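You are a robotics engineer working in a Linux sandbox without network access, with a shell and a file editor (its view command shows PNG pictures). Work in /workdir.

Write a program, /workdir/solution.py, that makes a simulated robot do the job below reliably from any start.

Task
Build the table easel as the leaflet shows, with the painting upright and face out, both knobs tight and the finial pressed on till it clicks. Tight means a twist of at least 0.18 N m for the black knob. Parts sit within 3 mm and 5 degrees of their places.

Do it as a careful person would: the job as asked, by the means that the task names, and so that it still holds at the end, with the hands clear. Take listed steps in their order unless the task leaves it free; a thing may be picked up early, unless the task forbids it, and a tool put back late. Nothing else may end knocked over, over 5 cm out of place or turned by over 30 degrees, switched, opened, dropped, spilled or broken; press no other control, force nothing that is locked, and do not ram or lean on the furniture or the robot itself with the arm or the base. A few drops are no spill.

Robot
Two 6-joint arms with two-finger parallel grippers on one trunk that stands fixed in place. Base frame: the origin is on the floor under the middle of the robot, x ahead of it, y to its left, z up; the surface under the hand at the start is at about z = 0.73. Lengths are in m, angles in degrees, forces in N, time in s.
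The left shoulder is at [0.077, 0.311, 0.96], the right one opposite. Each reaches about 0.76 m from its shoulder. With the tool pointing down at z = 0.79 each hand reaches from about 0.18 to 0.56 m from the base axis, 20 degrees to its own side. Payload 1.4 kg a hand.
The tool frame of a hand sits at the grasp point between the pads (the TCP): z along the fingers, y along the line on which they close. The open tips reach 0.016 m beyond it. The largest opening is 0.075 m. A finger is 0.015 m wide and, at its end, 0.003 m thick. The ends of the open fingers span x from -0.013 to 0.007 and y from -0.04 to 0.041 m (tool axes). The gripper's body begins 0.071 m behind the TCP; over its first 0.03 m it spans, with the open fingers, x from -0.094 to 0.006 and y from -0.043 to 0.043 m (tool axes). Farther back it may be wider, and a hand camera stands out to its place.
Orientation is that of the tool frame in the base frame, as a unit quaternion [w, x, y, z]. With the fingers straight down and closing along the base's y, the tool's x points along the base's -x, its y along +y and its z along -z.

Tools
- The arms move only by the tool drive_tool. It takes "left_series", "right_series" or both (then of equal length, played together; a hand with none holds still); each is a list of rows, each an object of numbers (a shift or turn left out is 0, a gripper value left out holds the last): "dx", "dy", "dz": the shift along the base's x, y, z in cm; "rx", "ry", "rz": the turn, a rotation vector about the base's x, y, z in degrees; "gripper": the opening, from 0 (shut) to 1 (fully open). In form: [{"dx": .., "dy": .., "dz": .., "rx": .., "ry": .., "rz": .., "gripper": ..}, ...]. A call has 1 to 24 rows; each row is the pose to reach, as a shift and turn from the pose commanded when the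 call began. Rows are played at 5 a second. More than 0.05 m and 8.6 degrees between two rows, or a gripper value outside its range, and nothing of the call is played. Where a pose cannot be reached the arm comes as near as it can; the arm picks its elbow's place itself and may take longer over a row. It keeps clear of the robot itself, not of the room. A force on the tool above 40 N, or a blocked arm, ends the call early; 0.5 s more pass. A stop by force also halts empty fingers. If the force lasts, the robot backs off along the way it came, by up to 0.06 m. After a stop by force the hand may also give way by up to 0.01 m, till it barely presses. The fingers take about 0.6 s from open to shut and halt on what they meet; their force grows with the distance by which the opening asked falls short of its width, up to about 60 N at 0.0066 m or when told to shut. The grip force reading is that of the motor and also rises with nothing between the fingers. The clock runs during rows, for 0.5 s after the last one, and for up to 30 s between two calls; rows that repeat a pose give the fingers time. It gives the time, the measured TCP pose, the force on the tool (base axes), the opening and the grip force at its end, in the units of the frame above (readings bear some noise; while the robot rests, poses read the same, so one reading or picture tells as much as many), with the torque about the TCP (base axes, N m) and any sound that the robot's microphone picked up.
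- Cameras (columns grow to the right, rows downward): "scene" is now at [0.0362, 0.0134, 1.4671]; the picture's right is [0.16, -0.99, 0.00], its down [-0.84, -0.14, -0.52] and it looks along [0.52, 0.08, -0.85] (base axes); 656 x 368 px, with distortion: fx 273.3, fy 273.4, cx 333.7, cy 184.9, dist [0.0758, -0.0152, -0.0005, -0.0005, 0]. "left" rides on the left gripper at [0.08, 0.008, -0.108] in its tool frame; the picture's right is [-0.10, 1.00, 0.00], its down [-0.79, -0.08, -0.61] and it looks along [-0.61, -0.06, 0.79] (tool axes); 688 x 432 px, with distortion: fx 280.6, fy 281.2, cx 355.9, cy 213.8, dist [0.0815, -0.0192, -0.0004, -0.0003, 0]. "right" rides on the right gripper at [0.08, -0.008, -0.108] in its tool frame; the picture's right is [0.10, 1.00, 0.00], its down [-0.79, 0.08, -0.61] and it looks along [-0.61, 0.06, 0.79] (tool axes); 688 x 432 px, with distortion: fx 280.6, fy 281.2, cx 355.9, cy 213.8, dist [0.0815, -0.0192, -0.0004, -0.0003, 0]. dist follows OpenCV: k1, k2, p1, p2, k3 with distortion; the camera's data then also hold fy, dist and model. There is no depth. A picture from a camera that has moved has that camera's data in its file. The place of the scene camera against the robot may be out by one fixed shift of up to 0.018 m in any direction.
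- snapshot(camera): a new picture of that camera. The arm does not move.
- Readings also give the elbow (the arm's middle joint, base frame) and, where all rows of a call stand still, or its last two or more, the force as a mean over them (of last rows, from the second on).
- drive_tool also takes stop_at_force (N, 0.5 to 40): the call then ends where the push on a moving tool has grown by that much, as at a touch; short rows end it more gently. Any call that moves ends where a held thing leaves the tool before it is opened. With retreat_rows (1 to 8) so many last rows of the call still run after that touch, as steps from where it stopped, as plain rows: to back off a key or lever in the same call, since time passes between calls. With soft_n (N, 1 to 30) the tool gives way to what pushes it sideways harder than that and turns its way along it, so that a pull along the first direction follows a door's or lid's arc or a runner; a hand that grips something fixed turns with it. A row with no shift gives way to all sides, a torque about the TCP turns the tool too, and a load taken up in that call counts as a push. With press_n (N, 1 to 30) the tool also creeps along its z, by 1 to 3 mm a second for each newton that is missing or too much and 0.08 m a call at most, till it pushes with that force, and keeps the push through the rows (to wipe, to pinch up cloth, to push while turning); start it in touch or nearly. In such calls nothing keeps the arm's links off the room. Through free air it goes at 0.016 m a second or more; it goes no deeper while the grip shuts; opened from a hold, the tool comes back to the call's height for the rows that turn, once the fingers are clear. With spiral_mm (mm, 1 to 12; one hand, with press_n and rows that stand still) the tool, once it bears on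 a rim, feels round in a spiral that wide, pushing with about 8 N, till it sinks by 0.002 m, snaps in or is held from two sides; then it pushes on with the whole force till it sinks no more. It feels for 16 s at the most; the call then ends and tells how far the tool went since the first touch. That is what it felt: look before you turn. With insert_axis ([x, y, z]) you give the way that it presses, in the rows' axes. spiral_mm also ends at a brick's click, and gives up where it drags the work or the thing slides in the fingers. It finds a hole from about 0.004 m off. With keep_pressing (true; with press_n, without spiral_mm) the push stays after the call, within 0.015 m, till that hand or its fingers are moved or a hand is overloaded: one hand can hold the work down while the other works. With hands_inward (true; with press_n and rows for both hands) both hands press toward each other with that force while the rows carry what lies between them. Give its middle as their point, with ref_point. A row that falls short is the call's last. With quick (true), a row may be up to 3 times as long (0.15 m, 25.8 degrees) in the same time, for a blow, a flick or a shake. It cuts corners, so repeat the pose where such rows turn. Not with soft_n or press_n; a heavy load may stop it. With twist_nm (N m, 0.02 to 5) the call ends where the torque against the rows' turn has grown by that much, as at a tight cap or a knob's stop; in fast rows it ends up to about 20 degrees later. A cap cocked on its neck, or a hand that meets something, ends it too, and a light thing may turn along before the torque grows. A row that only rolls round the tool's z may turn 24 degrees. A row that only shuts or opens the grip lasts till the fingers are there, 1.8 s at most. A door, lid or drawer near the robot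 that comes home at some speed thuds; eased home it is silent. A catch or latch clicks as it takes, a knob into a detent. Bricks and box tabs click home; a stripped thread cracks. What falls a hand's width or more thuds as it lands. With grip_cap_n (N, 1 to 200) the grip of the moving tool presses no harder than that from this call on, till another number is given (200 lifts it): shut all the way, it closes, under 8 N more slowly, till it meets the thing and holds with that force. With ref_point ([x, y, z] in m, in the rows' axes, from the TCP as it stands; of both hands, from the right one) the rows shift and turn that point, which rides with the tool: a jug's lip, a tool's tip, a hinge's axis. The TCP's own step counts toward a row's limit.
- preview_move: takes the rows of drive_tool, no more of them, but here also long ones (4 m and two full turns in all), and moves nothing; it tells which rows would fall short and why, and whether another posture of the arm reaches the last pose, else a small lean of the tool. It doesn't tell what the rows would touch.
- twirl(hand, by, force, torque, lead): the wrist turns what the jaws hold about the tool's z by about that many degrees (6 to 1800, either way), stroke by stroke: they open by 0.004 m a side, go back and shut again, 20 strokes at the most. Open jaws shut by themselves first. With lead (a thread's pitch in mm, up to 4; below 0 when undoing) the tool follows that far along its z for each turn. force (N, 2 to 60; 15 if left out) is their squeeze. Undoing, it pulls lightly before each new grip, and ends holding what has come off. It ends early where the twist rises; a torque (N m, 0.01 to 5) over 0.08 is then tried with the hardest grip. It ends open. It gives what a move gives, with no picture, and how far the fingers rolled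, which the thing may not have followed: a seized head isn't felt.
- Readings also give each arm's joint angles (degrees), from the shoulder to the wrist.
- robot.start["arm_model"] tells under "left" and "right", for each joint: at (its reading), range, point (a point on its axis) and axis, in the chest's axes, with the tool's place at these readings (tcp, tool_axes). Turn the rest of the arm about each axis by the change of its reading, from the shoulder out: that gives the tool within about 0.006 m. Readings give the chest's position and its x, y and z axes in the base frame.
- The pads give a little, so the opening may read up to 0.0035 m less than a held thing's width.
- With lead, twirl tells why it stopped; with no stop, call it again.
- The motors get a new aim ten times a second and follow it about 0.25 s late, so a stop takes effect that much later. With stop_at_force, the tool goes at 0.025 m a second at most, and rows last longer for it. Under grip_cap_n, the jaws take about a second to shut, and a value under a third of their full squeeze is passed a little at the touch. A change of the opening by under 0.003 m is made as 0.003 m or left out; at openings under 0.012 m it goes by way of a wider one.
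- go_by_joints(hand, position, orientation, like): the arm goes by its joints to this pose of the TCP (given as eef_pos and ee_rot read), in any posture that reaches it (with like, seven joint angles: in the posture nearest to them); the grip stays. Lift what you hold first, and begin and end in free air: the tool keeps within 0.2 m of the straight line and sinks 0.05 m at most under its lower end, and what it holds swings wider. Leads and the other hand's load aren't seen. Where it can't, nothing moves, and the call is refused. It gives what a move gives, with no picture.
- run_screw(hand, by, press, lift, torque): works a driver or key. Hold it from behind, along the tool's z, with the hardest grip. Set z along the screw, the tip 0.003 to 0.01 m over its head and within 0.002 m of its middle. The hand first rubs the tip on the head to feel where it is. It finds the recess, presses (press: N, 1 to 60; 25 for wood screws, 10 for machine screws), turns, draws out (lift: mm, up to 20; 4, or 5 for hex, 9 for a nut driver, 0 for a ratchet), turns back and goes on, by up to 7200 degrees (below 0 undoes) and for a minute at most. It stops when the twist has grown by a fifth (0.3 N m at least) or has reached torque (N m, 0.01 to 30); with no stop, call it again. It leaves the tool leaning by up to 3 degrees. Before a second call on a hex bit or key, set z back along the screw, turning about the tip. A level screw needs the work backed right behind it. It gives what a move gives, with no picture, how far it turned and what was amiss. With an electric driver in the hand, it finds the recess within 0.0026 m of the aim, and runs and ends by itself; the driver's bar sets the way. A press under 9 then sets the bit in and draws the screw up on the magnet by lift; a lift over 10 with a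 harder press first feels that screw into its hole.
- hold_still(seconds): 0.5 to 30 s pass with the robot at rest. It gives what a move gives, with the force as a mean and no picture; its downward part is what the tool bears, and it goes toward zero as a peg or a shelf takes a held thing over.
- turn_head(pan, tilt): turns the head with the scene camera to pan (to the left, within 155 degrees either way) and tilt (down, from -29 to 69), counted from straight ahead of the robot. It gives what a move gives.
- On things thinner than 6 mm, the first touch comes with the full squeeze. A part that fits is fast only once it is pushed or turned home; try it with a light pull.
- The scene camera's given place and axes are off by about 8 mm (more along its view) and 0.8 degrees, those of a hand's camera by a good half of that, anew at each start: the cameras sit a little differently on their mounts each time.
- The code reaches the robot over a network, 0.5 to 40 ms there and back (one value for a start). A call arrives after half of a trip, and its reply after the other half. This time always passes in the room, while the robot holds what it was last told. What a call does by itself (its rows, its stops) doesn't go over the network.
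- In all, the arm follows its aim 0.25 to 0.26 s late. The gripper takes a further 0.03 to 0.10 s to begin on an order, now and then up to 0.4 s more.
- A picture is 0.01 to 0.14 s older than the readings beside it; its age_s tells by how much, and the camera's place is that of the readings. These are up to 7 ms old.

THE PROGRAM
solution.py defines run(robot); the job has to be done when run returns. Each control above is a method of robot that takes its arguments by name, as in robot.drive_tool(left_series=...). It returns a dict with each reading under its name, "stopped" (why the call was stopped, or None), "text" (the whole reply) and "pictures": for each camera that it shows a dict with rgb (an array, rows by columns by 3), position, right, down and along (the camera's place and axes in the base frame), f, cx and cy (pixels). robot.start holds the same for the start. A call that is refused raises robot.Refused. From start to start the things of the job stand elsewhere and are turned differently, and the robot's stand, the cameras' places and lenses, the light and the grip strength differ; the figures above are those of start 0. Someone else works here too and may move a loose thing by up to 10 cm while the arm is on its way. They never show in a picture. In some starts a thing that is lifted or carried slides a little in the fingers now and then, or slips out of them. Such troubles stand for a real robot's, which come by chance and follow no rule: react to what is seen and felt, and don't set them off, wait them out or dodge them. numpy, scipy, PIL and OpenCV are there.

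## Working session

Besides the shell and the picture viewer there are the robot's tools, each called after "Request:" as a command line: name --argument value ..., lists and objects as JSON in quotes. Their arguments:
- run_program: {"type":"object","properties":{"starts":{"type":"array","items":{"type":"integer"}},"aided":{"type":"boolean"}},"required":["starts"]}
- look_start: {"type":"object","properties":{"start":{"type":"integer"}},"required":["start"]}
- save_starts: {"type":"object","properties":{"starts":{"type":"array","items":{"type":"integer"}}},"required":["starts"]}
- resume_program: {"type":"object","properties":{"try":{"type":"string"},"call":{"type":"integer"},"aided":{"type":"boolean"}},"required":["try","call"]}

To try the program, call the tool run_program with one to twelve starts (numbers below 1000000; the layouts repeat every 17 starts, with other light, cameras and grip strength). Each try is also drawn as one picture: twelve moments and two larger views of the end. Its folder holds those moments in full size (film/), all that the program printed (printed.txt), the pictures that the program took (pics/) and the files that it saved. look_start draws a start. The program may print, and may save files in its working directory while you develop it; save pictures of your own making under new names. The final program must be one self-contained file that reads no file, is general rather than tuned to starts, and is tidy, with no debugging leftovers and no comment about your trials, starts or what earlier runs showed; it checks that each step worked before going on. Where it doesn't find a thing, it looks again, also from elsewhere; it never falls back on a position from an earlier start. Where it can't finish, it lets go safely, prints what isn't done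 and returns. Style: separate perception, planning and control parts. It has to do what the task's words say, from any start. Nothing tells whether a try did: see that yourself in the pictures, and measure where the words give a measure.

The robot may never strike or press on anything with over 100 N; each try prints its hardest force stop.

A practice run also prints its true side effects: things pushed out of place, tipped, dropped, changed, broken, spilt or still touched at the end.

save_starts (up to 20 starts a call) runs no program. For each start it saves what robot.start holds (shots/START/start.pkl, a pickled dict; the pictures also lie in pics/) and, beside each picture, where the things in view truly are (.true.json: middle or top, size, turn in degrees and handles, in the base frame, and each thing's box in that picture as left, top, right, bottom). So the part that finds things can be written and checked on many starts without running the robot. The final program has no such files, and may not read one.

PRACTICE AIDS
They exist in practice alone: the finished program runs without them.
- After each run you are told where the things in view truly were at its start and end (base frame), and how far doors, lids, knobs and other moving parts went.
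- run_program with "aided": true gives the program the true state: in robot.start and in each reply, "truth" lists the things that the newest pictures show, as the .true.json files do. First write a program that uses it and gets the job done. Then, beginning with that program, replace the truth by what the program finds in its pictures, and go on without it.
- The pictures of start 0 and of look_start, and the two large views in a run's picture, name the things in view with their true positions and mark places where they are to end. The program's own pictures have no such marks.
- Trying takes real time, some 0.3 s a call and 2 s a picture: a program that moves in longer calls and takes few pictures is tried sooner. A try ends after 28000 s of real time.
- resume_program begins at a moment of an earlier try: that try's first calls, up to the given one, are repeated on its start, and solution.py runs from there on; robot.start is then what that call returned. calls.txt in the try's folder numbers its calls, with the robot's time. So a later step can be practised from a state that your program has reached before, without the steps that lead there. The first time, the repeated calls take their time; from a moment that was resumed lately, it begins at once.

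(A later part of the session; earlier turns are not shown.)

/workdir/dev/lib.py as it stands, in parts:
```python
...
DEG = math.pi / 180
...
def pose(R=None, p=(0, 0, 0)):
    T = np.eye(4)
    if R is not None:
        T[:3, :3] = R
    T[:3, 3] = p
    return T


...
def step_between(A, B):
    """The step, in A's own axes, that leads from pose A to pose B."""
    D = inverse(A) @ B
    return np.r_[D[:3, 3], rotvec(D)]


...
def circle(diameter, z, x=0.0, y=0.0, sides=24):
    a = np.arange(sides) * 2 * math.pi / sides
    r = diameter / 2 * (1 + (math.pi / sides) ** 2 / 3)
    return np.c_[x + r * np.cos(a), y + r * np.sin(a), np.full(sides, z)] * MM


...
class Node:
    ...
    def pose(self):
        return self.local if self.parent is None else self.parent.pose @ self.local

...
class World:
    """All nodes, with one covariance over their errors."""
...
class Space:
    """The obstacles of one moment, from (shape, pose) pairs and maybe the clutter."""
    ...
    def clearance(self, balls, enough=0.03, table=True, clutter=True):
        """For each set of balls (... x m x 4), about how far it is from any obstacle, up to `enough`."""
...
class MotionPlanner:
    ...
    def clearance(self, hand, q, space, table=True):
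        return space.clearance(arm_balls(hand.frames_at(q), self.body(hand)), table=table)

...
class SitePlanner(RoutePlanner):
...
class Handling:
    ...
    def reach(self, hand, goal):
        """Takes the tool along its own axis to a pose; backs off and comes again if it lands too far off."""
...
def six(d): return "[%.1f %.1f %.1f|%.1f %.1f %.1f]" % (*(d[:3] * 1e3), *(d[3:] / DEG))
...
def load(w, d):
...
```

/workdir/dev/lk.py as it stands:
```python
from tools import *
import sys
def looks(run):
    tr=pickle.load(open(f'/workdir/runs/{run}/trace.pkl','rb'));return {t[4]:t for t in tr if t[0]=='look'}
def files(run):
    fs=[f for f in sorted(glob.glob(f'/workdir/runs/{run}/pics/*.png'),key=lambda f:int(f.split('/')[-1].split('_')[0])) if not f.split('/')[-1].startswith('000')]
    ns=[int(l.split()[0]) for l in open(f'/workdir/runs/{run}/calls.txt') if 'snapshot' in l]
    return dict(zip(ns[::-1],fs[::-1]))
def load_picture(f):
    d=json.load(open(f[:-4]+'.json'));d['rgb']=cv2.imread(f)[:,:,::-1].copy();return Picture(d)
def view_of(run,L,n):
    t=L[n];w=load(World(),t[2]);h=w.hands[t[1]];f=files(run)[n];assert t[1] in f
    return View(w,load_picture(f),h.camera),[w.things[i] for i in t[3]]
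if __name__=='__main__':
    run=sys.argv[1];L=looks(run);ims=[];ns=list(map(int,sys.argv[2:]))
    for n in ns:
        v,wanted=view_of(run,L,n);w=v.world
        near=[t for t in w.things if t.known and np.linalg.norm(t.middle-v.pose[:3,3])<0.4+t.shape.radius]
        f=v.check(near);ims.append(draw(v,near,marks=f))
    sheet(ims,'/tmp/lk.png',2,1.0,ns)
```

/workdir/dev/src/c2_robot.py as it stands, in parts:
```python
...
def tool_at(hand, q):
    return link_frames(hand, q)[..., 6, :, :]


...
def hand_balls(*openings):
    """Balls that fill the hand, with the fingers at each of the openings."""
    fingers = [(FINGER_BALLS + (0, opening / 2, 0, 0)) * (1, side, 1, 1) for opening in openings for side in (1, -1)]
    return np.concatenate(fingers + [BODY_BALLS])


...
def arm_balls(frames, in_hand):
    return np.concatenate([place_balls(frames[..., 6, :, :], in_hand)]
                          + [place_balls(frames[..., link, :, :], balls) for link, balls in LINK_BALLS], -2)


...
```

Request:
run_program --starts '[57,59,60,63]' --aided true

```text
start 57: the program ran to its end; ended at 1978 s after 949 calls; force stops 0; side effects: none; picture: runs/033_start57/film.png
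truly, at the start (base frame, m): easel base middle [0.554, 0.102, 0.756], turned 2.0 degrees; easel upright middle [0.449, 0.248, 0.752], turned -91.0 degrees; stop peg middle [0.483, -0.109, 0.749], turned -90.0 degrees; brass collar middle [0.426, -0.156, 0.734], turned 117.0 degrees; easel upright middle [0.449, 0.302, 0.752], turned -91.0 degrees; stop peg middle [0.483, -0.159, 0.749], turned -90.0 degrees; brass collar middle [0.468, -0.269, 0.74], turned 82.0 degrees; easel mast middle [0.451, 0.358, 0.752], turned -91.0 degrees; easel ledge middle [0.447, 0.496, 0.754], turned -1.0 degrees; top rail middle [0.446, 0.421, 0.751], turned -1.0 degrees; landscape painting middle [0.583, -0.309, 0.791], turned 180.0 degrees; canvas holder middle [0.68, -0.139, 0.746], turned 90.0 degrees; black knob middle [0.466, -0.34, 0.744], turned 161.0 degrees; black knob middle [0.629, -0.22, 0.744], turned 46.0 degrees; walnut finial middle [0.502, -0.207, 0.747], turned 116.0 degrees; ribbed parts board middle [0.445, 0.376, 0.737], turned -91.0 degrees
truly, at the end (base frame, m): easel base middle [0.396, 0.052, 0.756], turned 168.0 degrees; easel upright middle [0.326, 0.042, 0.869], turned 168.0 degrees; stop peg middle [0.457, 0.027, 0.799], turned 169.0 degrees; easel upright middle [0.455, 0.014, 0.869], turned 168.0 degrees; easel mast middle [0.39, 0.028, 0.87], turned 168.0 degrees; easel ledge middle [0.394, 0.046, 0.815], turned 168.0 degrees; top rail middle [0.386, 0.01, 0.968], turned -12.0 degrees; landscape painting middle [0.392, 0.044, 0.874], turned 168.0 degrees; canvas holder middle [0.39, 0.024, 0.931], turned 168.0 degrees; black knob middle [0.45, -0.008, 0.992], turned -54.0 degrees; black knob middle [0.322, 0.02, 0.992], turned 175.0 degrees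; walnut finial middle [0.385, 0.004, 1.001], turned -121.0 degrees; ribbed parts board middle [0.445, 0.376, 0.737], turned -91.0 degrees; shipping label middle [0.433, 0.661, 0.805], turned -90.0 degrees; red team shirt middle [0.566, -0.489, 0.765], its own corners (two of the hem, then the upper outer ends) [[0.486, -0.483, 0.732], [0.565, -0.463, 0.731], [0.584, -0.587, 0.731], [0.506, -0.416, 0.733]], the middle of its top edge [0.658, -0.541, 0.732], 18% lying open; label feeder middle [0.459, 0.661, 0.767], turned -90.0 degrees
holder: the holder is not where it was
left peg: the left peg does not slide
The easel is built.

start 59: the program ran to its end; ended at 865 s after 394 calls; force stops 0; side effects: none; picture: runs/033_start59/film.png
truly, at the start (base frame, m): easel base middle [0.454, 0.078, 0.756], turned -86.0 degrees; easel upright middle [0.551, 0.234, 0.752], turned -95.0 degrees; stop peg middle [0.429, -0.101, 0.749], turned -93.0 degrees; easel upright middle [0.556, 0.288, 0.752], turned -95.0 degrees; stop peg middle [0.426, -0.15, 0.749], turned -93.0 degrees; brass collar middle [0.4, -0.275, 0.74], turned 33.0 degrees; easel mast middle [0.562, 0.343, 0.752], turned -95.0 degrees; easel ledge middle [0.615, 0.541, 0.75], turned -51.0 degrees; top rail middle [0.561, 0.407, 0.751], turned -5.0 degrees; landscape painting middle [0.519, -0.305, 0.791], turned 177.0 degrees; canvas holder middle [0.624, -0.14, 0.746], turned 87.0 degrees; black knob middle [0.467, -0.256, 0.744], turned 7.0 degrees; black knob middle [0.406, -0.19, 0.744], turned 98.0 degrees; walnut finial middle [0.4, -0.324, 0.747], turned -121.0 degrees; shipping label middle [0.383, 0.661, 0.805], turned -90.0 degrees; label feeder middle [0.409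, 0.661, 0.767], turned -90.0 degrees
truly, at the end (base frame, m): easel base middle [0.384, 0.059, 0.756], turned -166.0 degrees; easel upright middle [0.454, 0.05, 0.869], turned -166.0 degrees; stop peg middle [0.452, 0.062, 0.799], turned -164.0 degrees; brass collar middle [0.546, -0.258, 0.74], turned -66.0 degrees; easel upright middle [0.326, 0.019, 0.869], turned 14.0 degrees; stop peg middle [0.323, 0.032, 0.799], turned -157.0 degrees; brass collar middle [0.4, -0.275, 0.74], turned 33.0 degrees; easel mast middle [0.39, 0.034, 0.87], turned -166.0 degrees; easel ledge middle [0.575, 0.557, 0.744], turned -25.0 degrees; top rail middle [0.561, 0.407, 0.751], turned -5.0 degrees; landscape painting middle [0.519, -0.305, 0.791], turned 177.0 degrees; canvas holder middle [0.624, -0.14, 0.746], turned 87.0 degrees; black knob middle [0.467, -0.256, 0.744], turned 7.0 degrees; black knob middle [0.406, -0.19, 0.744], turned 98.0 degrees; walnut finial middle [0.404, -0.327, 0.747], turned -51.0 degrees; shipping label middle [0.383, 0.661, 0.805], turned -90.0 degrees
ledge: the ledge had to be pushed within reach
ledge: the ledge had to be pushed within reach
ledge: the ledge is not where it was
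ledge: the ledge is not where it was
ledge: the ledge is not where it was
ledge: the ledge is not where it was
ledge: the ledge is not where it was
Giving up: the ledge is not where it was
Not done: ledge, painting, holder, rail, left collar, right collar, left knob, right knob, finial

start 60: the program ran to its end; ended at 1959 s after 917 calls; force stops 0; side effects: none; picture: runs/033_start60/film.png
truly, at the start (base frame, m): easel base middle [0.48, -0.126, 0.756], turned -93.0 degrees; easel upright middle [0.566, 0.021, 0.752], turned -91.0 degrees; stop peg middle [0.43, -0.297, 0.749], turned -91.0 degrees; easel upright middle [0.568, 0.075, 0.752], turned -91.0 degrees; stop peg middle [0.43, -0.347, 0.749], turned -91.0 degrees; brass collar middle [0.419, -0.454, 0.74], turned -176.0 degrees; easel mast middle [0.57, 0.131, 0.752], turned -91.0 degrees; easel ledge middle [0.567, 0.326, 0.749], turned 168.0 degrees; top rail middle [0.628, 0.186, 0.75], turned -6.0 degrees; landscape painting middle [0.528, -0.498, 0.791], turned 179.0 degrees; canvas holder middle [0.627, -0.33, 0.746], turned 89.0 degrees; black knob middle [0.416, -0.394, 0.744], turned 115.0 degrees; black knob middle [0.492, -0.407, 0.744], turned -26.0 degrees; walnut finial middle [0.552, -0.379, 0.747], turned 33.0 degrees; shipping label middle [0.383, 0.461, 0.805], turned -90.0 degrees; label feeder middle [0.409, 0.461, 0.767], turned -90.0 degrees
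truly, at the end (base frame, m): easel base middle [0.344, -0.088, 0.756], turned 156.0 degrees; easel upright middle [0.274, -0.083, 0.869], turned 156.0 degrees; stop peg middle [0.399, -0.125, 0.799], turned -22.0 degrees; brass collar middle [0.384, -0.156, 0.979], turned 155.0 degrees; easel upright middle [0.393, -0.137, 0.869], turned -24.0 degrees; brass collar middle [0.264, -0.102, 0.979], turned -50.0 degrees; easel mast middle [0.333, -0.111, 0.87], turned 156.0 degrees; easel ledge middle [0.341, -0.094, 0.815], turned 155.0 degrees; top rail middle [0.325, -0.128, 0.968], turned -24.0 degrees; landscape painting middle [0.34, -0.096, 0.874], turned 155.0 degrees; canvas holder middle [0.332, -0.114, 0.931], turned 156.0 degrees; black knob middle [0.264, -0.104, 0.992], turned -28.0 degrees; black knob middle [0.384, -0.158, 0.992], turned 28.0 degrees; walnut finial middle [0.323, -0.133, 1.001], turned 180.0 degrees; shipping label middle [0.383, 0.461, 0.805], turned -90.0 degrees; label feeder middle [0.409, 0.461, 0.767], turned -90.0 degrees
right peg: the base is not where it was
The easel is built.

start 63: the program ran to its end; ended at 692 s after 338 calls; force stops 0; side effects: none; picture: runs/033_start63/film.png
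truly, at the start (base frame, m): easel base middle [0.453, 0.021, 0.756], turned -86.0 degrees; easel upright middle [0.544, 0.168, 0.752], turned -90.0 degrees; stop peg middle [0.438, -0.153, 0.749], turned -93.0 degrees; brass collar middle [0.409, -0.289, 0.74], turned 146.0 degrees; easel upright middle [0.545, 0.222, 0.752], turned -90.0 degrees; stop peg middle [0.436, -0.203, 0.749], turned -93.0 degrees; brass collar middle [0.497, -0.315, 0.74], turned -72.0 degrees; easel mast middle [0.546, 0.278, 0.752], turned -90.0 degrees; easel ledge middle [0.616, 0.458, 0.749], turned -24.0 degrees; top rail middle [0.479, 0.424, 0.743], turned 92.0 degrees; landscape painting middle [0.528, -0.357, 0.791], turned 177.0 degrees; canvas holder middle [0.633, -0.192, 0.746], turned 87.0 degrees; black knob middle [0.564, -0.293, 0.744], turned -113.0 degrees; black knob middle [0.393, -0.374, 0.744], turned 126.0 degrees; walnut finial middle [0.561, -0.222, 0.747], turned 72.0 degrees; shipping label middle [0.383, 0.611, 0.805], turned -90.0 degrees
truly, at the end (base frame, m): easel base middle [0.445, 0.034, 0.756], turned 180.0 degrees; easel upright middle [0.379, 0.009, 0.869], turned 180.0 degrees; stop peg middle [0.511, 0.023, 0.799], turned 179.0 degrees; brass collar middle [0.409, -0.289, 0.74], turned 146.0 degrees; easel upright middle [0.511, 0.009, 0.869], turned 180.0 degrees; stop peg middle [0.379, 0.022, 0.799], turned -178.0 degrees; brass collar middle [0.497, -0.315, 0.74], turned -72.0 degrees; easel mast middle [0.445, 0.009, 0.87], turned 180.0 degrees; easel ledge middle [0.616, 0.458, 0.749], turned -24.0 degrees; top rail middle [0.479, 0.424, 0.743], turned 92.0 degrees; landscape painting middle [0.528, -0.357, 0.791], turned 177.0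 degrees; canvas holder middle [0.634, -0.192, 0.746], turned 87.0 degrees; black knob middle [0.564, -0.293, 0.744], turned -113.0 degrees; black knob middle [0.393, -0.374, 0.744], turned 126.0 degrees; walnut finial middle [0.565, -0.223, 0.747], turned 5.0 degrees; shipping label middle [0.383, 0.611, 0.805], turned -90.0 degrees
ledge: the ledge is another way round than it seemed
ledge: the ledge seems to be out of reach
ledge: the ledge is another way round than it seemed
ledge: the left arm did not get where it was sent
ledge: the left arm did not get where it was sent
ledge: the left arm did not get where it was sent
ledge: the left arm did not get where it was sent
Giving up: the left arm did not get where it was sent
Not done: ledge, painting, holder, rail, left collar, right collar, left knob, right knob, finial
```

```bash
cd /workdir/runs/033_start63; grep -v -E "outlook|TRUE" log.txt | awk '/STEP ledge/{f=1} f' | cut -c1-200 | sed -n '1,70p'
```

```text
 525.9 STEP ledge
 525.9   head #270 16.0 [0.85]
 533.5   look left #273 1 bad: [] [('ledge', 0.93, '[-0.1 -0.1 -0.1|-0.4 -0.0 -0.4]')]
 533.5   examine ledge 109.8
 533.5   leads ledge [36.5  0.6 48.6]
 537.4   look left #275 2 bad: ['tray'] [('ledge', 0.6, '[0.2 0.1 0.2|-0.1 -0.1 -0.0]')]
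 537.4   examine ledge 82.0
 537.4   leads ledge [ 1.8  0.7 -5.8]
 540.1   look left #277 2 bad: [] [('ledge', 0.89, '[0.3 0.1 -0.2|-0.2 -0.2 -0.1]')]
 540.1   examine ledge 69.1
 540.1   leads ledge [ 1.4 -4.7 -7. ]
 540.1  route ledge 13.0 left other hand [-12.  -8.   1.] [-0.71  0.    0.71] [0. 1. 0.] [0.293, -0.09, 1.174]
 556.0   look left #280 2 bad: [] [('ledge', 0.73, '[2.5 -1.0 4.1|0.4 0.7 -0.2]')]
 556.0   leads ledge [31.7 -7.6 36.4]
 556.0 SETBACK the ledge is another way round than it seemed
 556.0 STEP ledge
 556.0   head #281 27.0 [0.87]
 561.3   look left #283 2 bad: [] [('ledge', 0.92, '[-0.2 -1.3 -2.0|-0.1 0.2 -0.0]')]
 561.3   examine ledge 110.0
 561.3   leads ledge [47.2 13.5 39.7]
 561.3 SETBACK the ledge seems to be out of reach
 561.3 STEP ledge
 571.9   overview left 0.761
 575.8   look left #287 1 bad: [] []
 575.8   overview left 0.343
 581.4   look left #289 2 bad: [] []
 581.4   overview left 0.232
 585.7   look left #291 2 bad: [] []
 585.7   overview left 0.080
 595.1   look left #294 2 bad: [] []
 595.1   overview left 0.038
 600.1   overview right 0.026
 600.1   find ledge 615,455 0.76/4; ledge 675,429 0.56/4; ledge 579,459 0.52/4;
 600.1   find
 605.1   look left #297 2 bad: [] [('ledge', 0.87, '[-0.4 0.5 0.8|0.4 -0.2 -0.2]')]
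 605.1   examine ledge 113.0
 605.1   leads ledge [35.8 -3.8 28.7]
 608.5   look left #299 1 bad: [] [('ledge', 0.92, '[0.3 -0.2 0.1|-0.1 0.1 -0.1]')]
 608.5   examine ledge 88.0
 608.5   leads ledge [40.9 -0.6 26.3]
 612.1   look left #301 2 bad: [] [('ledge', 0.75, '[0.0 0.3 0.4|0.5 0.0 0.1]')]
 612.1   examine ledge 80.8
 612.1   leads ledge [-1.   0.7  3. ]
 612.1  route ledge 10.4 left other hand [25. -8. -4.] [-0.61  0.    0.79] [0. 1. 0.] [0.475, -0.03, 1.111]
 623.3   look left #303 3 bad: [] [('ledge', 0.8, '[-0.1 -0.1 -0.3|-0.3 -0.1 -0.0]')]
 623.3   leads ledge [ 45.6 -12.9  31.5]
 623.3 SETBACK the ledge is another way round than it seemed
 623.3 STEP ledge
 623.3   head #304 27.0 [0.86]
 628.0   look left #306 3 bad: [] [('ledge', 0.92, '[0.2 -0.8 -0.1|-0.2 -0.0 0.1]')]
 628.0   examine ledge 93.5
 628.0   leads ledge [48.   3.2 45.3]
 628.0  route ledge 9.2 left other hand [-25.  -8.  20.] [ 0.61  0.   -0.79] [-0.  1. -0.] [0.29, -0.028, 0.958]
 638.2   look left #308 3 bad: [] [('ledge', 0.87, '[-0.0 -0.3 -0.1|0.0 0.0 -0.1]')]
 640.1   look left #310 3 bad: [] [('ledge', 0.86, '[0.4 -0.3 -0.1|-0.1 0.0 -0.0]')]
 644.6 SETBACK the left arm did not get where it was sent
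 644.6 STEP ledge
 644.6   head #314 27.0 [0.87]
 644.6  route ledge 13.1 left other hand [-28.  -8.  18.] [ 0.61  0.   -0.79] [-0.  1. -0.] [0.289, -0.03, 0.96]
 652.7   look left #316 3 bad: [] [('ledge', 0.85, '[-0.2 0.3 0.2|0.0 -0.0 -0.0]')]
 654.6   look left #318 3 bad: [] [('ledge', 0.85, '[0.7 -0.6 0.0|-0.0 -0.0 -0.1]')]
 659.1 SETBACK the left arm did not get where it was sent
 659.1 STEP ledge
 659.1   head #322 27.0 [0.87]
 659.1  route ledge 16.7 left other hand [-28.  -8.  18.] [ 0.61  0.   -0.79] [-0.  1. -0.] [0.289, -0.03, 0.96]
 666.6   look left #324 3 bad: [] [('ledge', 0.87, '[-0.3 0.4 0.6|0.1 -0.1 0.1]')]
 668.5   look left #326 3 bad: [] [('ledge', 0.87, '[0.1 -0.8 -0.8|-0.2 0.1 -0.1]')]
 673.6 SETBACK the left arm did not get where it was sent
 673.6 STEP ledge
 673.6   head #330 27.0 [0.87]
```

```bash
cd /workdir/dev; grep -n -i "ledge" src/c1_parts.py | cut -c1-220; grep -n "class Kind" -A52 src/c1_parts.py
```

```text
103:def make_ledge():
111:    return Kind("ledge", shape, rests=[np.eye(4), turn_x(90 * DEG), turn_x(-90 * DEG), turn_x(171 * DEG)],
182:    make_base(), make_bar("upright", 22, 219, 5.8, 250), make_bar("mast", 26, 241, 8, 252), make_peg(), make_ledge(),
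16:class Kind:
17-    """What is known of one kind of part.
18-
19-    It may be put down in the first `steady` ones of its `rests`. Each grip is (middle in mm, closing axis, width in mm, cost).
20-    `hooks` are the middles (mm) of holes by which the fingertips can drag it. If it can slide at its place in the easel,
21-    `ends` are the two points (mm) at which to push it to and fro.
22-    """
23-    name: str
24-    shape: Shape
25-    rests: list = field(default_factory=lambda: [np.eye(4)])
26-    twins: list = field(default_factory=lambda: [np.eye(4)])
27-    is_round: bool = False
28-    grips: list = field(default_factory=list)
29-    hooks: list = field(default_factory=list)
30-    ends: list = field(default_factory=list)
31-    mass: float = 0.0
32-    steady: int = 1
33-    squeeze: float = 0.02
34-
35-    def __post_init__(self):
36-        self.balls = self.shape.balls()
37-        self.rests = [self.set_down(rest) for rest in self.rests]
38-
39-    @property
40-    def lies_flat(self):
41-        return self.name in ("base", "tray", "board")
42-
43-    @property
44-    def passable(self):
45-        """Whether two hands can hold it at once."""
46-        return self.shape.radius > 18 * MM and self.mass < 0.3
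47-
48-    @property
49-    def slide(self):
50-        """The axis along which it can slide at its place; zero if there is none."""
51-        return unit(np.subtract(*self.ends[::-1])) if self.ends else np.zeros(3)
52-
53-    def set_down(self, T):
54-        """That attitude, with the middle over the origin and the lowest point at z = 0."""
55-        middle = apply(T, self.shape.middle)
56-        return shift(-middle[0], -middle[1], -apply(T, self.shape.corners)[:, 2].min()) @ T
57-
58-    def alike(self, step=15 * DEG):
59-        """The motions that leave the part looking as it did."""
60-        spins = [turn_z(a) for a in np.arange(0, 2 * math.pi - 1e-6, step)] if self.is_round else [np.eye(4)]
61-        return np.array([twin @ spin for twin in self.twins for spin in spins])
62-
63-    @functools.cached_property
64-    def ways_round(self):
65-        """The motions, beginning with none, that leave the part's outline much the same, though not its details."""
66-        size, heart, ways = np.ptp(self.shape.skin, axis=0), shift(*self.shape.heart), [np.eye(4)]
67-        for R in Rotation.create_group("O").as_matrix():
68-            is_new = np.abs(np.array(ways)[:, None, :3, :3] @ self.alike()[:, :3, :3] - R).max((2, 3)).min() > 0.1
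```

```bash
cd /workdir/dev; sed -n '68,125p' src/c1_parts.py | cut -c1-200; python lk.py 033_start63 273 303 306 310
```

```text
            is_new = np.abs(np.array(ways)[:, None, :3, :3] @ self.alike()[:, :3, :3] - R).max((2, 3)).min() > 0.1
            if is_new and np.all(np.abs(R) @ size > 0.7 * size) and not self.lies_flat:
                ways.append(heart @ pose(R) @ inverse(heart))
        return np.array(ways)


def make_base():
    shape = Shape().block(200, 170, 0, 13.6, colour="walnut", ends=(0.3, 0.5), trust=0.6)
    shape.label(rectangle(100.4, 14.3, 13.9, 0, -66), "brass").paint(None, (-53, -76, 10), (53, -56, 15))
    shape.block(188, 42, -42, 0, colour="beech", at=EASEL, ends=(0, 1))
    for x, width in ((-PITCH, 22.4), (0, 26.3), (PITCH, 22.4)):
        shape.slot(width, 16.3, -32, 0, x, at=EASEL, open_ends=(False, True))
    grips = [(apply(EASEL, (x * MM, 0, -13 * MM)) / MM, EASEL[:3, 1], 42, abs(x) / 25) for x in range(-40, 41, 20)]
    return Kind("base", shape, grips=grips, mass=0.45)


def make_bar(name, width, length, tip_diameter, total):
    shape = Shape().body([rectangle(width - 3, 12.8, 0), rectangle(width, 15.8, 3), rectangle(width, 15.8, length - 6.7),
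                          rectangle(width - 6.1, 10, length)], "beech")
    if name == "upright":
        shape.bore(10.3, -7.9, 7.9, at=at_mm(z=54) @ turn_x(90 * DEG))
    shape.lathe([(length, tip_diameter), (total - 1.2, tip_diameter), (total, tip_diameter - 2.4)], ends=(0, 1))
    grips = [((0, 0, z), axis, across, abs(z - 105) / 50)
             for z in range(75, 181, 15) for axis, across in ((X, width), (Y, 16))]
    return Kind(name, shape,
                rests=[turn_x(90 * DEG), turn_y(90 * DEG)], twins=[np.eye(4), turn_z(math.pi)], grips=grips, mass=0.06, steady=2)


def make_peg():
    shape = Shape().lathe([(-24, 6.6), (-22.5, 9.6), (22.5, 9.6), (24, 6.6)], colour="walnut")
    grips = [((0, 0, z), X, 9.7, cost) for z, cost in ((-21, 0.4), (-18, 0), (-14, 0), (0, 0))]
    return Kind("peg", shape, rests=[turn_x(90 * DEG)],
                twins=[np.eye(4), turn_x(math.pi)], is_round=True, grips=grips, ends=[(0, 0, -24), (0, 0, 24)])


def make_ledge():
    shape = Shape().block(188, 50, 0, 13.8, y=-8, colour="beech", ends=(1, [1, 1, 1, 0]))
    for x, width in ((-PITCH, 23.2), (0, 27.2), (PITCH, 23.2)):
        shape.slot(width, 17.2, 0, 13.8, x)
    shape.block(188, 6, 13.8, 20.5, y=-30, ends=(0, 1), trust=0.6)
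    grips = [((x, -8, 8), Y, 50, abs(x) / 40) for x in range(-60, 61, 20)]
    grips += [((x, -28, 10.3), Z, 20.6, 0.3 + abs(x) / 40) for x in range(-60, 61, 30)]
    grips += [((x, 6, 7), Z, 14, 0.8) for x in (-33, 33)]
    return Kind("ledge", shape, rests=[np.eye(4), turn_x(90 * DEG), turn_x(-90 * DEG), turn_x(171 * DEG)],
                grips=grips, hooks=[(x, 0, 7) for x in (-PITCH, 0, PITCH)], mass=0.08, steady=3)


def make_painting():
    shape = Shape().block(170, 15.7, 0, 110, colour="canvas", ends=(0.3, 1))
    shape.paint(None, (-86, -9, -1), (86, -7.5, 111))
    shape.paint("sky", (-86, -9, 80), (30, -7.5, 108)).paint("field", (-86, -9, 2), (86, -7.5, 32))
    grips = [((x, 0, 99), Y, 16, abs(x) / 50) for x in range(-70, 71, 14)]
    grips += [((x, 0, z), Y, 16, 2.0) for x in (-74, 74) for z in (30, 55, 80)]
    grips += [((x, 0, 11), Y, 16, 2.0) for x in (-40, 0, 40)]
    return Kind("painting", shape, rests=[np.eye(4), turn_x(-90 * DEG), turn_x(90 * DEG)],
                grips=grips, ends=[(-85, 0, 30), (85, 0, 30)], mass=0.06, squeeze=4 * MM)
```

View /tmp/lk.png

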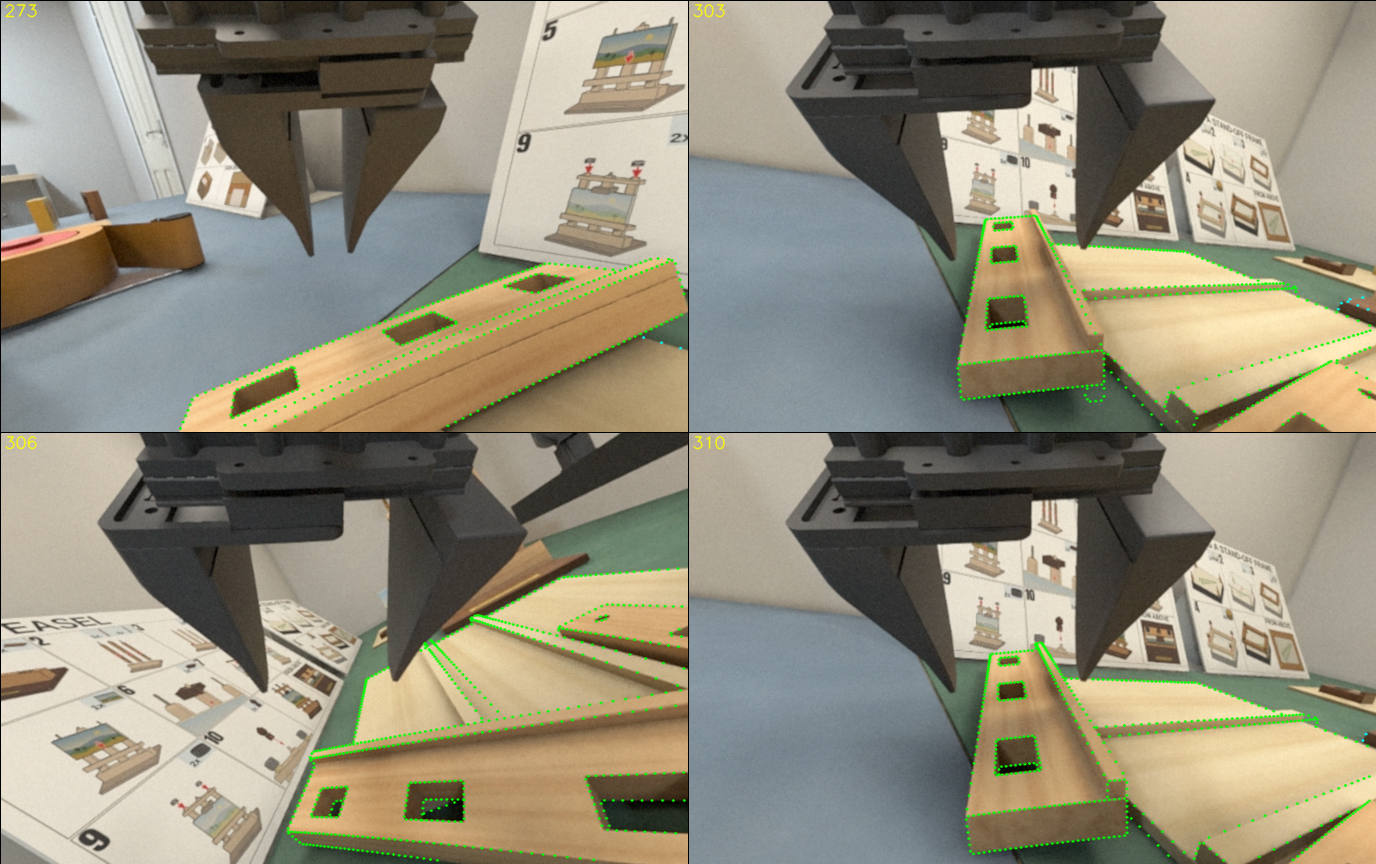

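```bash
cd /workdir/dev; cat > mv.py <<'E'
from tools import *
import sys
tr=pickle.load(open(f'/workdir/runs/{sys.argv[1]}/trace.pkl','rb'));a,b=float(sys.argv[2]),float(sys.argv[3])
for t in tr:
    if t[0]=='move' and a<=t[7]['clock']<=b:
        _,h,start,post,aims,q,free,rep=t
        print(rep['clock'],h,'from',tool_at(h,start)[:3,3].round(3),'to',tool_at(h,post[-1])[:3,3].round(3),'miss',six(step_between(tool_at(h,post[-1]),tool_at(h,q))),'F',rep[h+'_wrist_force'])
        print('    goal',(post[-1]/DEG).round(1),'aim',(aims[-1]/DEG).round(1),'got',(q/DEG).round(1), rep['stopped'], re.findall('out of reach.*',rep['text']))
E
python mv.py 033_start63 638 660; grep -n "JOINT_LOW\b.*=\|JOINT_HIGH.*=" src/c2_robot.py; grep -n "def joint_room" -A8 src/c2_robot.py
```

```text
638.2 left from [0.63 0.45 0.82] to [0.57 0.49 0.79] miss [1.9 0.6 2.5|-0.0 0.1 0.0] F [0.0, 0.3, 2.9]
    goal [-28.2  68.5  46.2  49.6  52.4 -42.2] aim [-28.6  70.3  47.2  48.3  53.4 -41.6] got [-28.2  68.6  46.6  49.   52.4 -42.2] None []
640.1 left from [0.57 0.49 0.78] to [0.58 0.48 0.77] miss [-3.7 3.6 -6.2|-1.1 -0.2 0.0] F [-12.0, -4.9, 3.8]
    goal [-26.9  70.6  44.9  48.1  52.7 -41.1] aim [-26.5  72.3  43.9  46.9  53.6 -40.5] got [-27.1  70.   44.6  48.1  53.3 -40.8] None []
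642.3 left from [0.58 0.48 0.78] to [0.59 0.47 0.76] miss [-5.4 6.9 -19.2|-1.7 -0.2 -0.4] F [-12.3, -2.4, 8.6]
    goal [-25.8  73.1  42.7  47.   52.8 -39.8] aim [-25.4  75.   41.8  45.9  51.7 -39.3] got [-26.9  71.3  42.3  48.3  53.6 -39.8] None []
644.6 left from [0.59 0.48 0.78] to [0.58 0.48 0.78] miss [-0.8 1.4 -0.3|-0.3 0.1 0.2] F [15.7, 7.7, -2.5]
    goal [-27.3  69.9  44.6  48.1  53.3 -40.9] aim [-27.6  67.8  45.4  48.8  53.1 -41.6] got [-27.3  70.1  43.9  48.4  53.7 -40.9] None []
652.7 left from [0.59 0.49 0.78] to [0.57 0.49 0.78] miss [5.3 0.6 1.3|0.1 0.4 -0.4] F [4.4, 2.4, 3.5]
    goal [-28.4  68.1  47.2  49.2  52.2 -42.7] aim [-28.8  70.1  48.   50.   51.1 -43.5] got [-28.6  68.3  47.9  49.   52.3 -42.8] None []
654.6 left from [0.57 0.49 0.78] to [0.58 0.48 0.77] miss [3.5 6.0 -10.2|-1.6 1.3 -1.4] F [-4.1, 2.4, 6.9]
    goal [-27.1  70.2  45.9  47.6  52.4 -41.3] aim [-26.7  72.2  45.   46.5  52.9 -40.9] got [-27.8  69.9  45.1  49.1  54.3 -40.7] None []
656.8 left from [0.58 0.49 0.78] to [0.59 0.47 0.76] miss [3.8 9.6 -23.4|-2.5 1.9 -2.2] F [-18.5, -3.7, 10.2]
    goal [-26.   72.6  44.   46.3  52.7 -40.1] aim [-25.3  74.6  43.4  45.   51.6 -39.9] got [-27.5  71.3  42.7  49.8  55.4 -39.7] None []
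659.1 left from [0.58 0.49 0.77] to [0.58 0.49 0.78] miss [3.1 0.8 -0.9|-0.7 1.1 -0.0] F [1.9, 0.8, -2.1]
    goal [-28.   69.8  45.1  49.2  54.3 -40.8] aim [-28.3  67.7  45.7  50.   55.1 -41.5] got [-27.9  69.6  45.3  49.6  55.6 -40.9] None []
8:JOINT_LOW = np.array([-148, -88, 2, -88, 2, -118]) * DEG
9:JOINT_HIGH = np.array([173, 118, 175, 88, 178, 118]) * DEG
62:def joint_room(q):
63-    """How far the nearest joint is from its limit, a stretched elbow or a folded wrist."""
64-    low = JOINT_LOW + np.array([0, 0, 26, 0, 8, 0]) * DEG
65-    high = JOINT_HIGH - np.array([0, 0, 12, 0, 8, 0]) * DEG
66-    return np.nan_to_num(np.minimum(q - low, high - q).min(-1), nan=-1.0)
67-
68-
69-def world_axes(hand, frames):
70-    return np.einsum("...jab,jb->...ja", frames[..., :6, :3, :3], joint_axes(hand))
```

```bash
cd /workdir/runs/033_start59; grep -v -E "outlook|TRUE|overview|bad: \[.*\] \[\]" log.txt | awk '/STEP ledge/{f=1} f' | cut -c1-170 | sed -n '1,64p'
```

```text
 525.2 STEP ledge
 525.2   head #264 19.0 [0.88]
 531.2   look left #266 3 bad: [] [('ledge', 0.94, '[1.3 0.1 0.2|-0.2 -0.1 0.1]')]
 531.2   examine ledge 92.2
 531.2   leads ledge [48.8  9.4 56.3]
 531.2  route ledge 16.0 left shove [[0.611, 0.538, 0.757], [0.559, 0.547, 0.757]]
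 539.8   look left #269 3 bad: [] [('ledge', 0.62, '[-1.6 1.8 1.1|-0.1 0.3 -0.7]')]
 551.4 SETBACK the ledge had to be pushed within reach
 551.4 STEP ledge
 587.4   find ledge 596,557 0.75/5; ledge 628,529 0.51/5;
 587.4   find
 592.6   look left #291 1 bad: [] [('ledge', 0.91, '[-0.6 1.0 0.3|0.3 -0.3 -0.0]')]
 592.6   examine ledge 102.7
 592.6   leads ledge [27.4  2.2 42.6]
 592.6  route ledge 16.0 left shove [[0.548, 0.604, 0.752], [0.498, 0.587, 0.752]]
 597.3   look left #293 3 bad: [] [('ledge', 0.9, '[0.2 0.2 -0.1|0.4 -0.1 0.1]')]
 608.5 SETBACK the ledge had to be pushed within reach
 608.5 STEP ledge
 645.0   find ledge 569,556 0.75/5; ledge 511,583 0.55/5; ledge 607,538 0.53/5;
 645.0   find
 650.1   look left #314 2 bad: [] [('ledge', 0.93, '[-1.0 0.2 -0.5|-1.2 0.3 0.5]')]
 650.1   examine ledge 114.7
 650.1   leads ledge [41.9 12.6 40.7]
 650.1  route ledge 9.4 left other hand [-27.  -8.  19.] [ 0.5   0.   -0.87] [-0.  1. -0.] [0.41, -0.215, 0.988]
 659.4   look left #316 3 bad: ['ledge'] [('ledge', 0.0, '[0.4 -0.5 0.1|-0.1 -0.0 0.0]')]
 659.4 SETBACK the ledge is not where it was
 659.4 STEP ledge
 698.9   find ledge 569,556 0.75/5; ledge 511,583 0.55/5; ledge 627,528 0.55/5;
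 698.9   find
 704.2   look left #333 2 bad: [] [('ledge', 0.92, '[-0.6 -0.0 -0.4|-1.8 0.3 0.1]')]
 704.2   examine ledge 103.3
 704.2   leads ledge [45.2  3.8 51.3]
 704.2  route ledge 10.4 left other hand [-66.  -8.  19.] [ 0.5   0.   -0.87] [-0.  1. -0.] [0.245, 0.031, 1.022]
 712.2   look left #335 3 bad: ['ledge'] [('ledge', 0.0, '[-0.1 0.1 -0.4|0.0 0.0 0.0]')]
 712.2 SETBACK the ledge is not where it was
 712.2 STEP ledge
 745.2   find ledge 569,556 0.77/5; ledge 622,532 0.55/5;
 745.2   find
 751.0   look left #352 3 bad: [] [('ledge', 0.93, '[0.1 0.5 -0.3|1.0 -0.8 0.1]')]
 751.0   examine ledge 94.8
 751.0   leads ledge [31.2 13.6 34.9]
 751.0  route ledge 11.4 left other hand [-46.  -8.  19.] [ 0.5   0.   -0.87] [-0.  1. -0.] [0.399, -0.23, 0.982]
 758.6   look left #354 3 bad: ['ledge'] [('ledge', 0.0, '[0.2 -0.2 -0.0|-0.0 -0.0 -0.0]')]
 758.6 SETBACK the ledge is not where it was
 758.6 STEP ledge
 804.6   find ledge 569,556 0.76/5; ledge 608,538 0.52/5;
 804.6   find
 810.3   look left #373 2 bad: [] [('ledge', 0.91, '[0.2 0.4 0.2|-0.2 -0.5 -0.0]')]
 810.3   examine ledge 100.8
 810.3   leads ledge [35.7 30.9 36.8]
 810.3  route ledge 13.8 left other hand [-24.  -8.  21.] [ 0.5   0.   -0.87] [-0.  1. -0.] [0.432, -0.168, 0.984]
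 819.2   look left #375 3 bad: ['ledge'] [('ledge', 0.0, '[-0.2 -0.0 -0.3|-0.0 0.0 0.0]')]
 819.2 SETBACK the ledge is not where it was
 819.2 STEP ledge
 847.5   find ledge 569,556 0.75/5; ledge 628,528 0.57/5; ledge 530,574 0.52/5;
 847.5   find
 853.1   look left #391 2 bad: [] [('ledge', 0.92, '[-0.6 -0.1 -0.2|-1.7 -0.0 -0.1]')]
 853.1   examine ledge 95.1
 853.1   leads ledge [30.5  3.9 38.1]
 853.1  route ledge 14.1 left other hand [-68.  -8.  18.] [ 0.61  0.   -0.79] [-0.  1. -0.] [0.228, -0.075, 1.023]
 861.2   look left #393 3 bad: ['ledge', 'tray', 'rail'] [('ledge', 0.0, '[0.0 0.0 0.0|0.0 0.0 0.0]')]
 861.2 SETBACK the ledge is not where it was
 865.2 CHECKPOINT 394 end
 865.2 FINAL mast [0.1 -0.1 0.1|-0.4 -0.1 0.1] [-0.02  0.65  0.08]
```

```bash
cd /workdir/dev; python lk.py 033_start59 314 316 335 393; cp /tmp/lk.png /tmp/lk1.png;  python lk.py 033_start63 318 326
```

```text
(no output)
```

View /tmp/lk1.png

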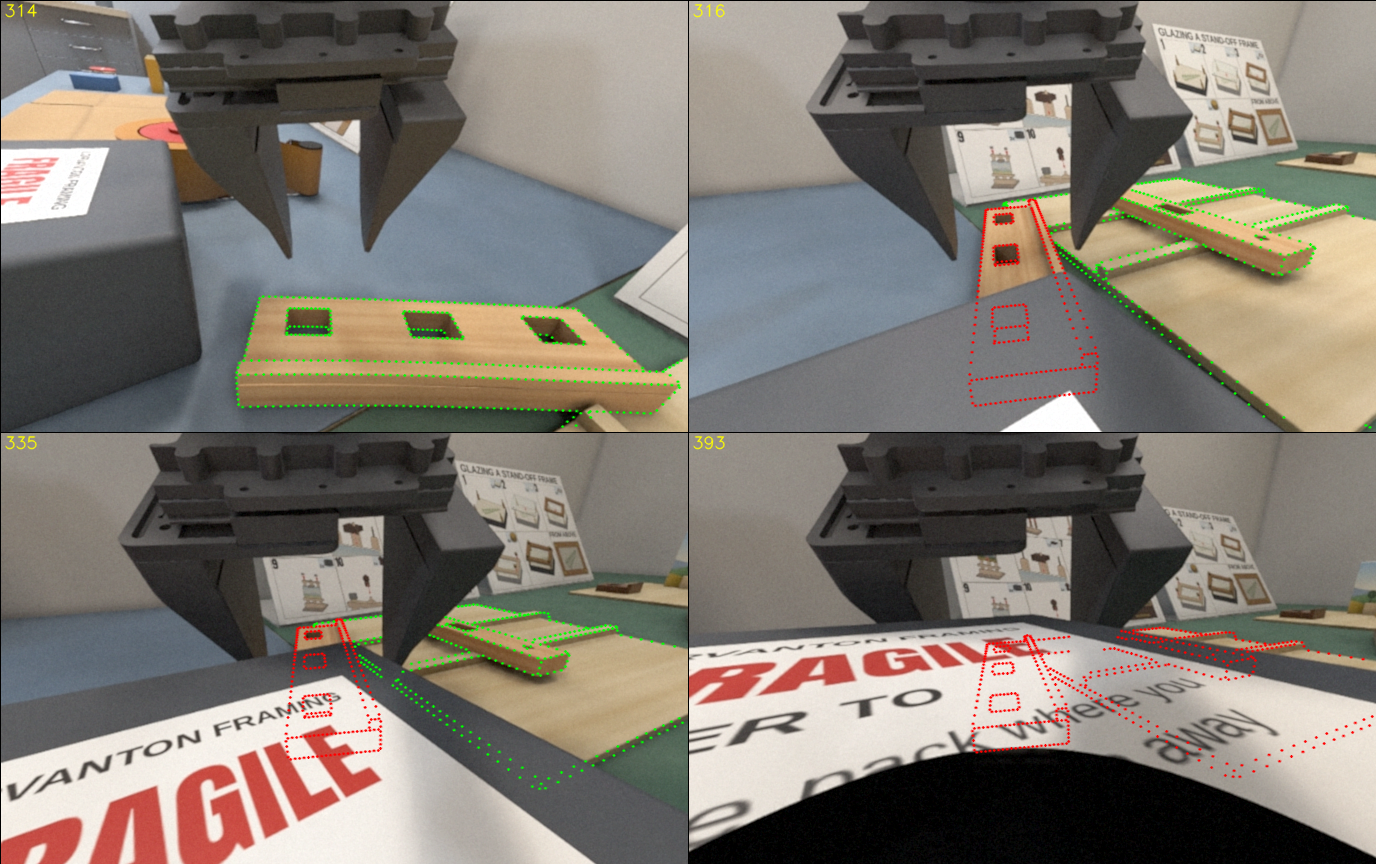

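View /workdir/runs/033_start63/film.png

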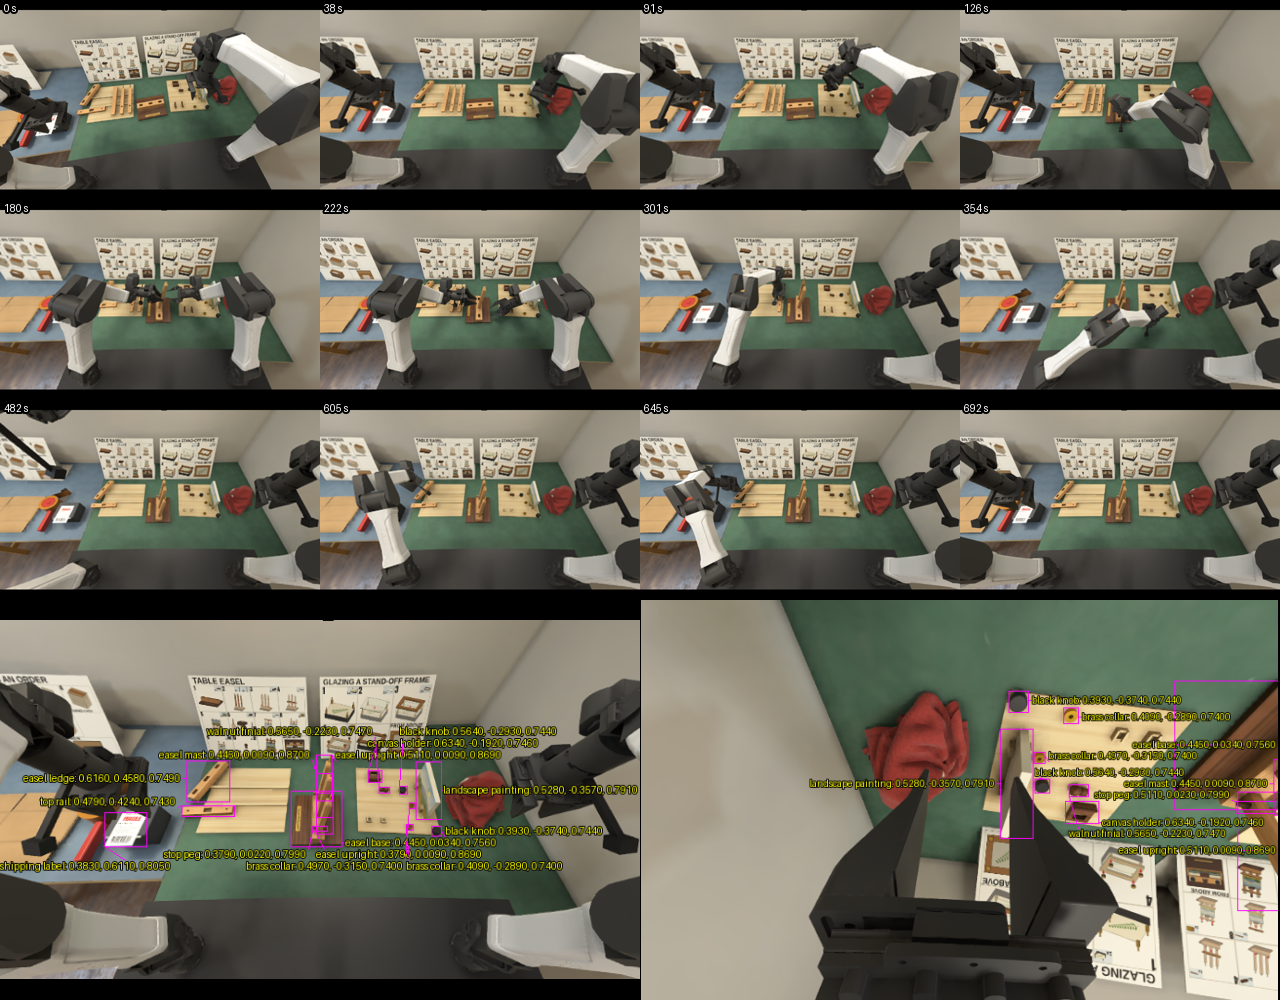

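```bash
cd /workdir/dev; cat > cl1.py <<'E'
from lk import *
ims=[]
for run,n in [('033_start59',266),('033_start59',393),('033_start63',273),('033_start63',318)]:
    L=looks(run);w=load(World(),L[n][2]);H=w.clutter.heights
    im=cv2.applyColorMap(np.clip(H/0.16*255,0,255).astype(np.uint8),cv2.COLORMAP_JET)
    im=cv2.resize(im,None,fx=4,fy=4,interpolation=cv2.INTER_NEAREST)
    h=w.hands['left']
    for b in arm_balls(h.frames,hand_balls(h.opening)):
        if b[2]-b[3]<0.73+0.085: cv2.circle(im,(int((b[1]+0.9)/0.008*4),int(b[0]/0.008*4)),int(b[3]/0.002)+1,(255,255,255),1)
    ims.append(np.ascontiguousarray(im[::-1,::-1][:,:450]))
    print(run,n,'cam',h.camera.pose[:3,3].round(3),'lowest',min((b[2]-b[3]) for b in arm_balls(h.frames,hand_balls(h.opening)) if np.linalg.norm(b[:3]-h.camera.pose[:3,3])<0.05)-0.73, 'clear',SitePlanner(w).clearance(h,h.q,Space([],w.clutter)))
    i=slice(int(0.34/0.008),int(0.5/0.008),2);j=slice(int((0.52+0.9)/0.008),int((0.76+0.9)/0.008),2)
    if n in(393,318): print((H[i,j]*100).round().astype(int)[::-1,::-1])
cv2.imwrite('/tmp/cl.png',np.hstack(ims))
E
python cl1.py; grep -n "CAMERA_SHAPE\b.*=" -A3 src/c2_robot.py; grep -n "def hand_balls" -B12 -A14 src/c2_robot.py; python - <<'E'
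import json,glob
for f in glob.glob('/workdir/shots/8/*.true.json')+glob.glob('/workdir/shots/8/pics/*scene*.true.json'):
    d=json.load(open(f))
    for t in (d if isinstance(d,list) else d.get('things',[])):
        if 'feeder' in t['name']: print(t)
E
```

```text
033_start59 266 cam [0.53 0.66 0.82] lowest 0.06753389101796736 clear 0.023894664
033_start59 393 cam [0.37 0.66 0.82] lowest 0.06844910056774123 clear 0.024
[[0 0 0 0 0 0 0 0 0 0 0 0 0 0 0]
 [0 0 0 0 0 0 2 3 0 0 0 0 0 0 0]
 [0 0 0 0 0 0 3 5 5 0 0 0 0 0 0]
 [0 0 0 0 0 2 3 5 5 0 0 0 0 0 0]
 [0 0 2 2 0 2 3 5 5 0 0 0 0 0 0]
 [0 0 2 2 0 2 3 5 6 0 0 0 0 0 0]
 [0 0 2 2 0 2 3 5 6 0 0 0 0 0 0]
 [3 0 2 2 0 2 3 5 6 0 0 0 0 0 0]
 [3 0 2 0 0 2 2 0 0 0 0 0 0 0 0]
 [0 0 0 0 0 0 0 0 0 0 0 0 0 0 0]]
033_start63 273 cam [0.53 0.4  0.83] lowest 0.08547585483946496 clear 0.03
033_start63 318 cam [0.46 0.55 0.81] lowest 0.06696858844858289 clear 0.008000001
[[55 55 55  0  0  0  0  0  0  0  0  0  0  0  0]
 [ 0  0  0  0  0  0  0  2  3  5  6  6  0  0  0]
 [ 0  0  0  0  0  0  0  2  3  5  6  6  6  0  0]
 [ 5 16  6  8  8  0  0  2  3  5  6  6  6  0  0]
 [ 5 16  6 16  8  0  0  2  3  5  6  6  6  0  0]
 [ 5  6  6 16  8  0  0  2  3  5  6  6  0  0  0]
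 [ 5  3  6 10  8  0  0  2  3  5  6  6  0  0  0]
 [ 5  6  6 10  8  0  0  2  3  5  6  6  0  0  0]
 [ 5  6  6 10  8  0  0  0  0  0  0  0  0  0  0]
 [ 5  5  0  0  0  0  0  0  0  0  0  0  0  0  0]]
115:CAMERA_SHAPE = Shape().block(104, 12, -126, -113, 32).block(34, 32, -132, -102, 86)
116-LINK_SHAPES = [(4, Shape().block(130, 66, -33, 33, -30)), (3, Shape().block(84, 70, -40, 50, -8)),
117-               (2, Shape().block(66, 66, 0, 245, -56)), (1, Shape().block(80, 90, -40, 305))]
118-
134-# The balls of the hand's body and of the links are a little too large, to keep these well clear.
135-BODY_BALLS = MM * np.add((0, 0, 0, 3),
136-    [(x, y, -78, 14) for x in np.linspace(-84, -5, 5) for y in (-31, -10, 10, 31)]
137-    + [(-84, 0, -98, 14)] + [(-44, 0, z, 29) for z in (-105, -125, -145)]
138-    + [(x, 0, -119, 8) for x in (-5, 10, 25, 40, 55, 68)] + [(85, y, -115, 15) for y in (-6, 6)])
139-LINK_BALLS = [(link, MM * np.add((0, 0, 0, 8), balls)) for link, balls in (
140-    (4, [(0, 0, 0, 38), (-40, 0, 0, 38), (-72, 0, 0, 38)]),
141-    (3, [(0, 0, 0, 46), (-35, 0, 36, 34)]),
142-    (2, [(-58, 0, z, 36) for z in (60, 105, 150, 195)]),
143-    (1, [(0, 0, z, 48) for z in (90, 150, 210)] + [(0, 0, 264, 62)]))]
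144-
145-
146:def hand_balls(*openings):
147-    """Balls that fill the hand, with the fingers at each of the openings."""
148-    fingers = [(FINGER_BALLS + (0, opening / 2, 0, 0)) * (1, side, 1, 1) for opening in openings for side in (1, -1)]
149-    return np.concatenate(fingers + [BODY_BALLS])
150-
151-
152-def place_balls(T, balls):
153-    """Balls (m x 4) moved by one pose or many: ... x m x 4."""
154-    centres = balls[:, :3] @ np.swapaxes(T[..., :3, :3], -1, -2) + T[..., None, :3, 3]
155-    return np.concatenate([centres, np.broadcast_to(balls[:, 3:], centres.shape[:-1] + (1,))], -1)
156-
157-
158-def arm_balls(frames, in_hand):
159-    return np.concatenate([place_balls(frames[..., 6, :, :], in_hand)]
160-                          + [place_balls(frames[..., link, :, :], balls) for link, balls in LINK_BALLS], -2)
```

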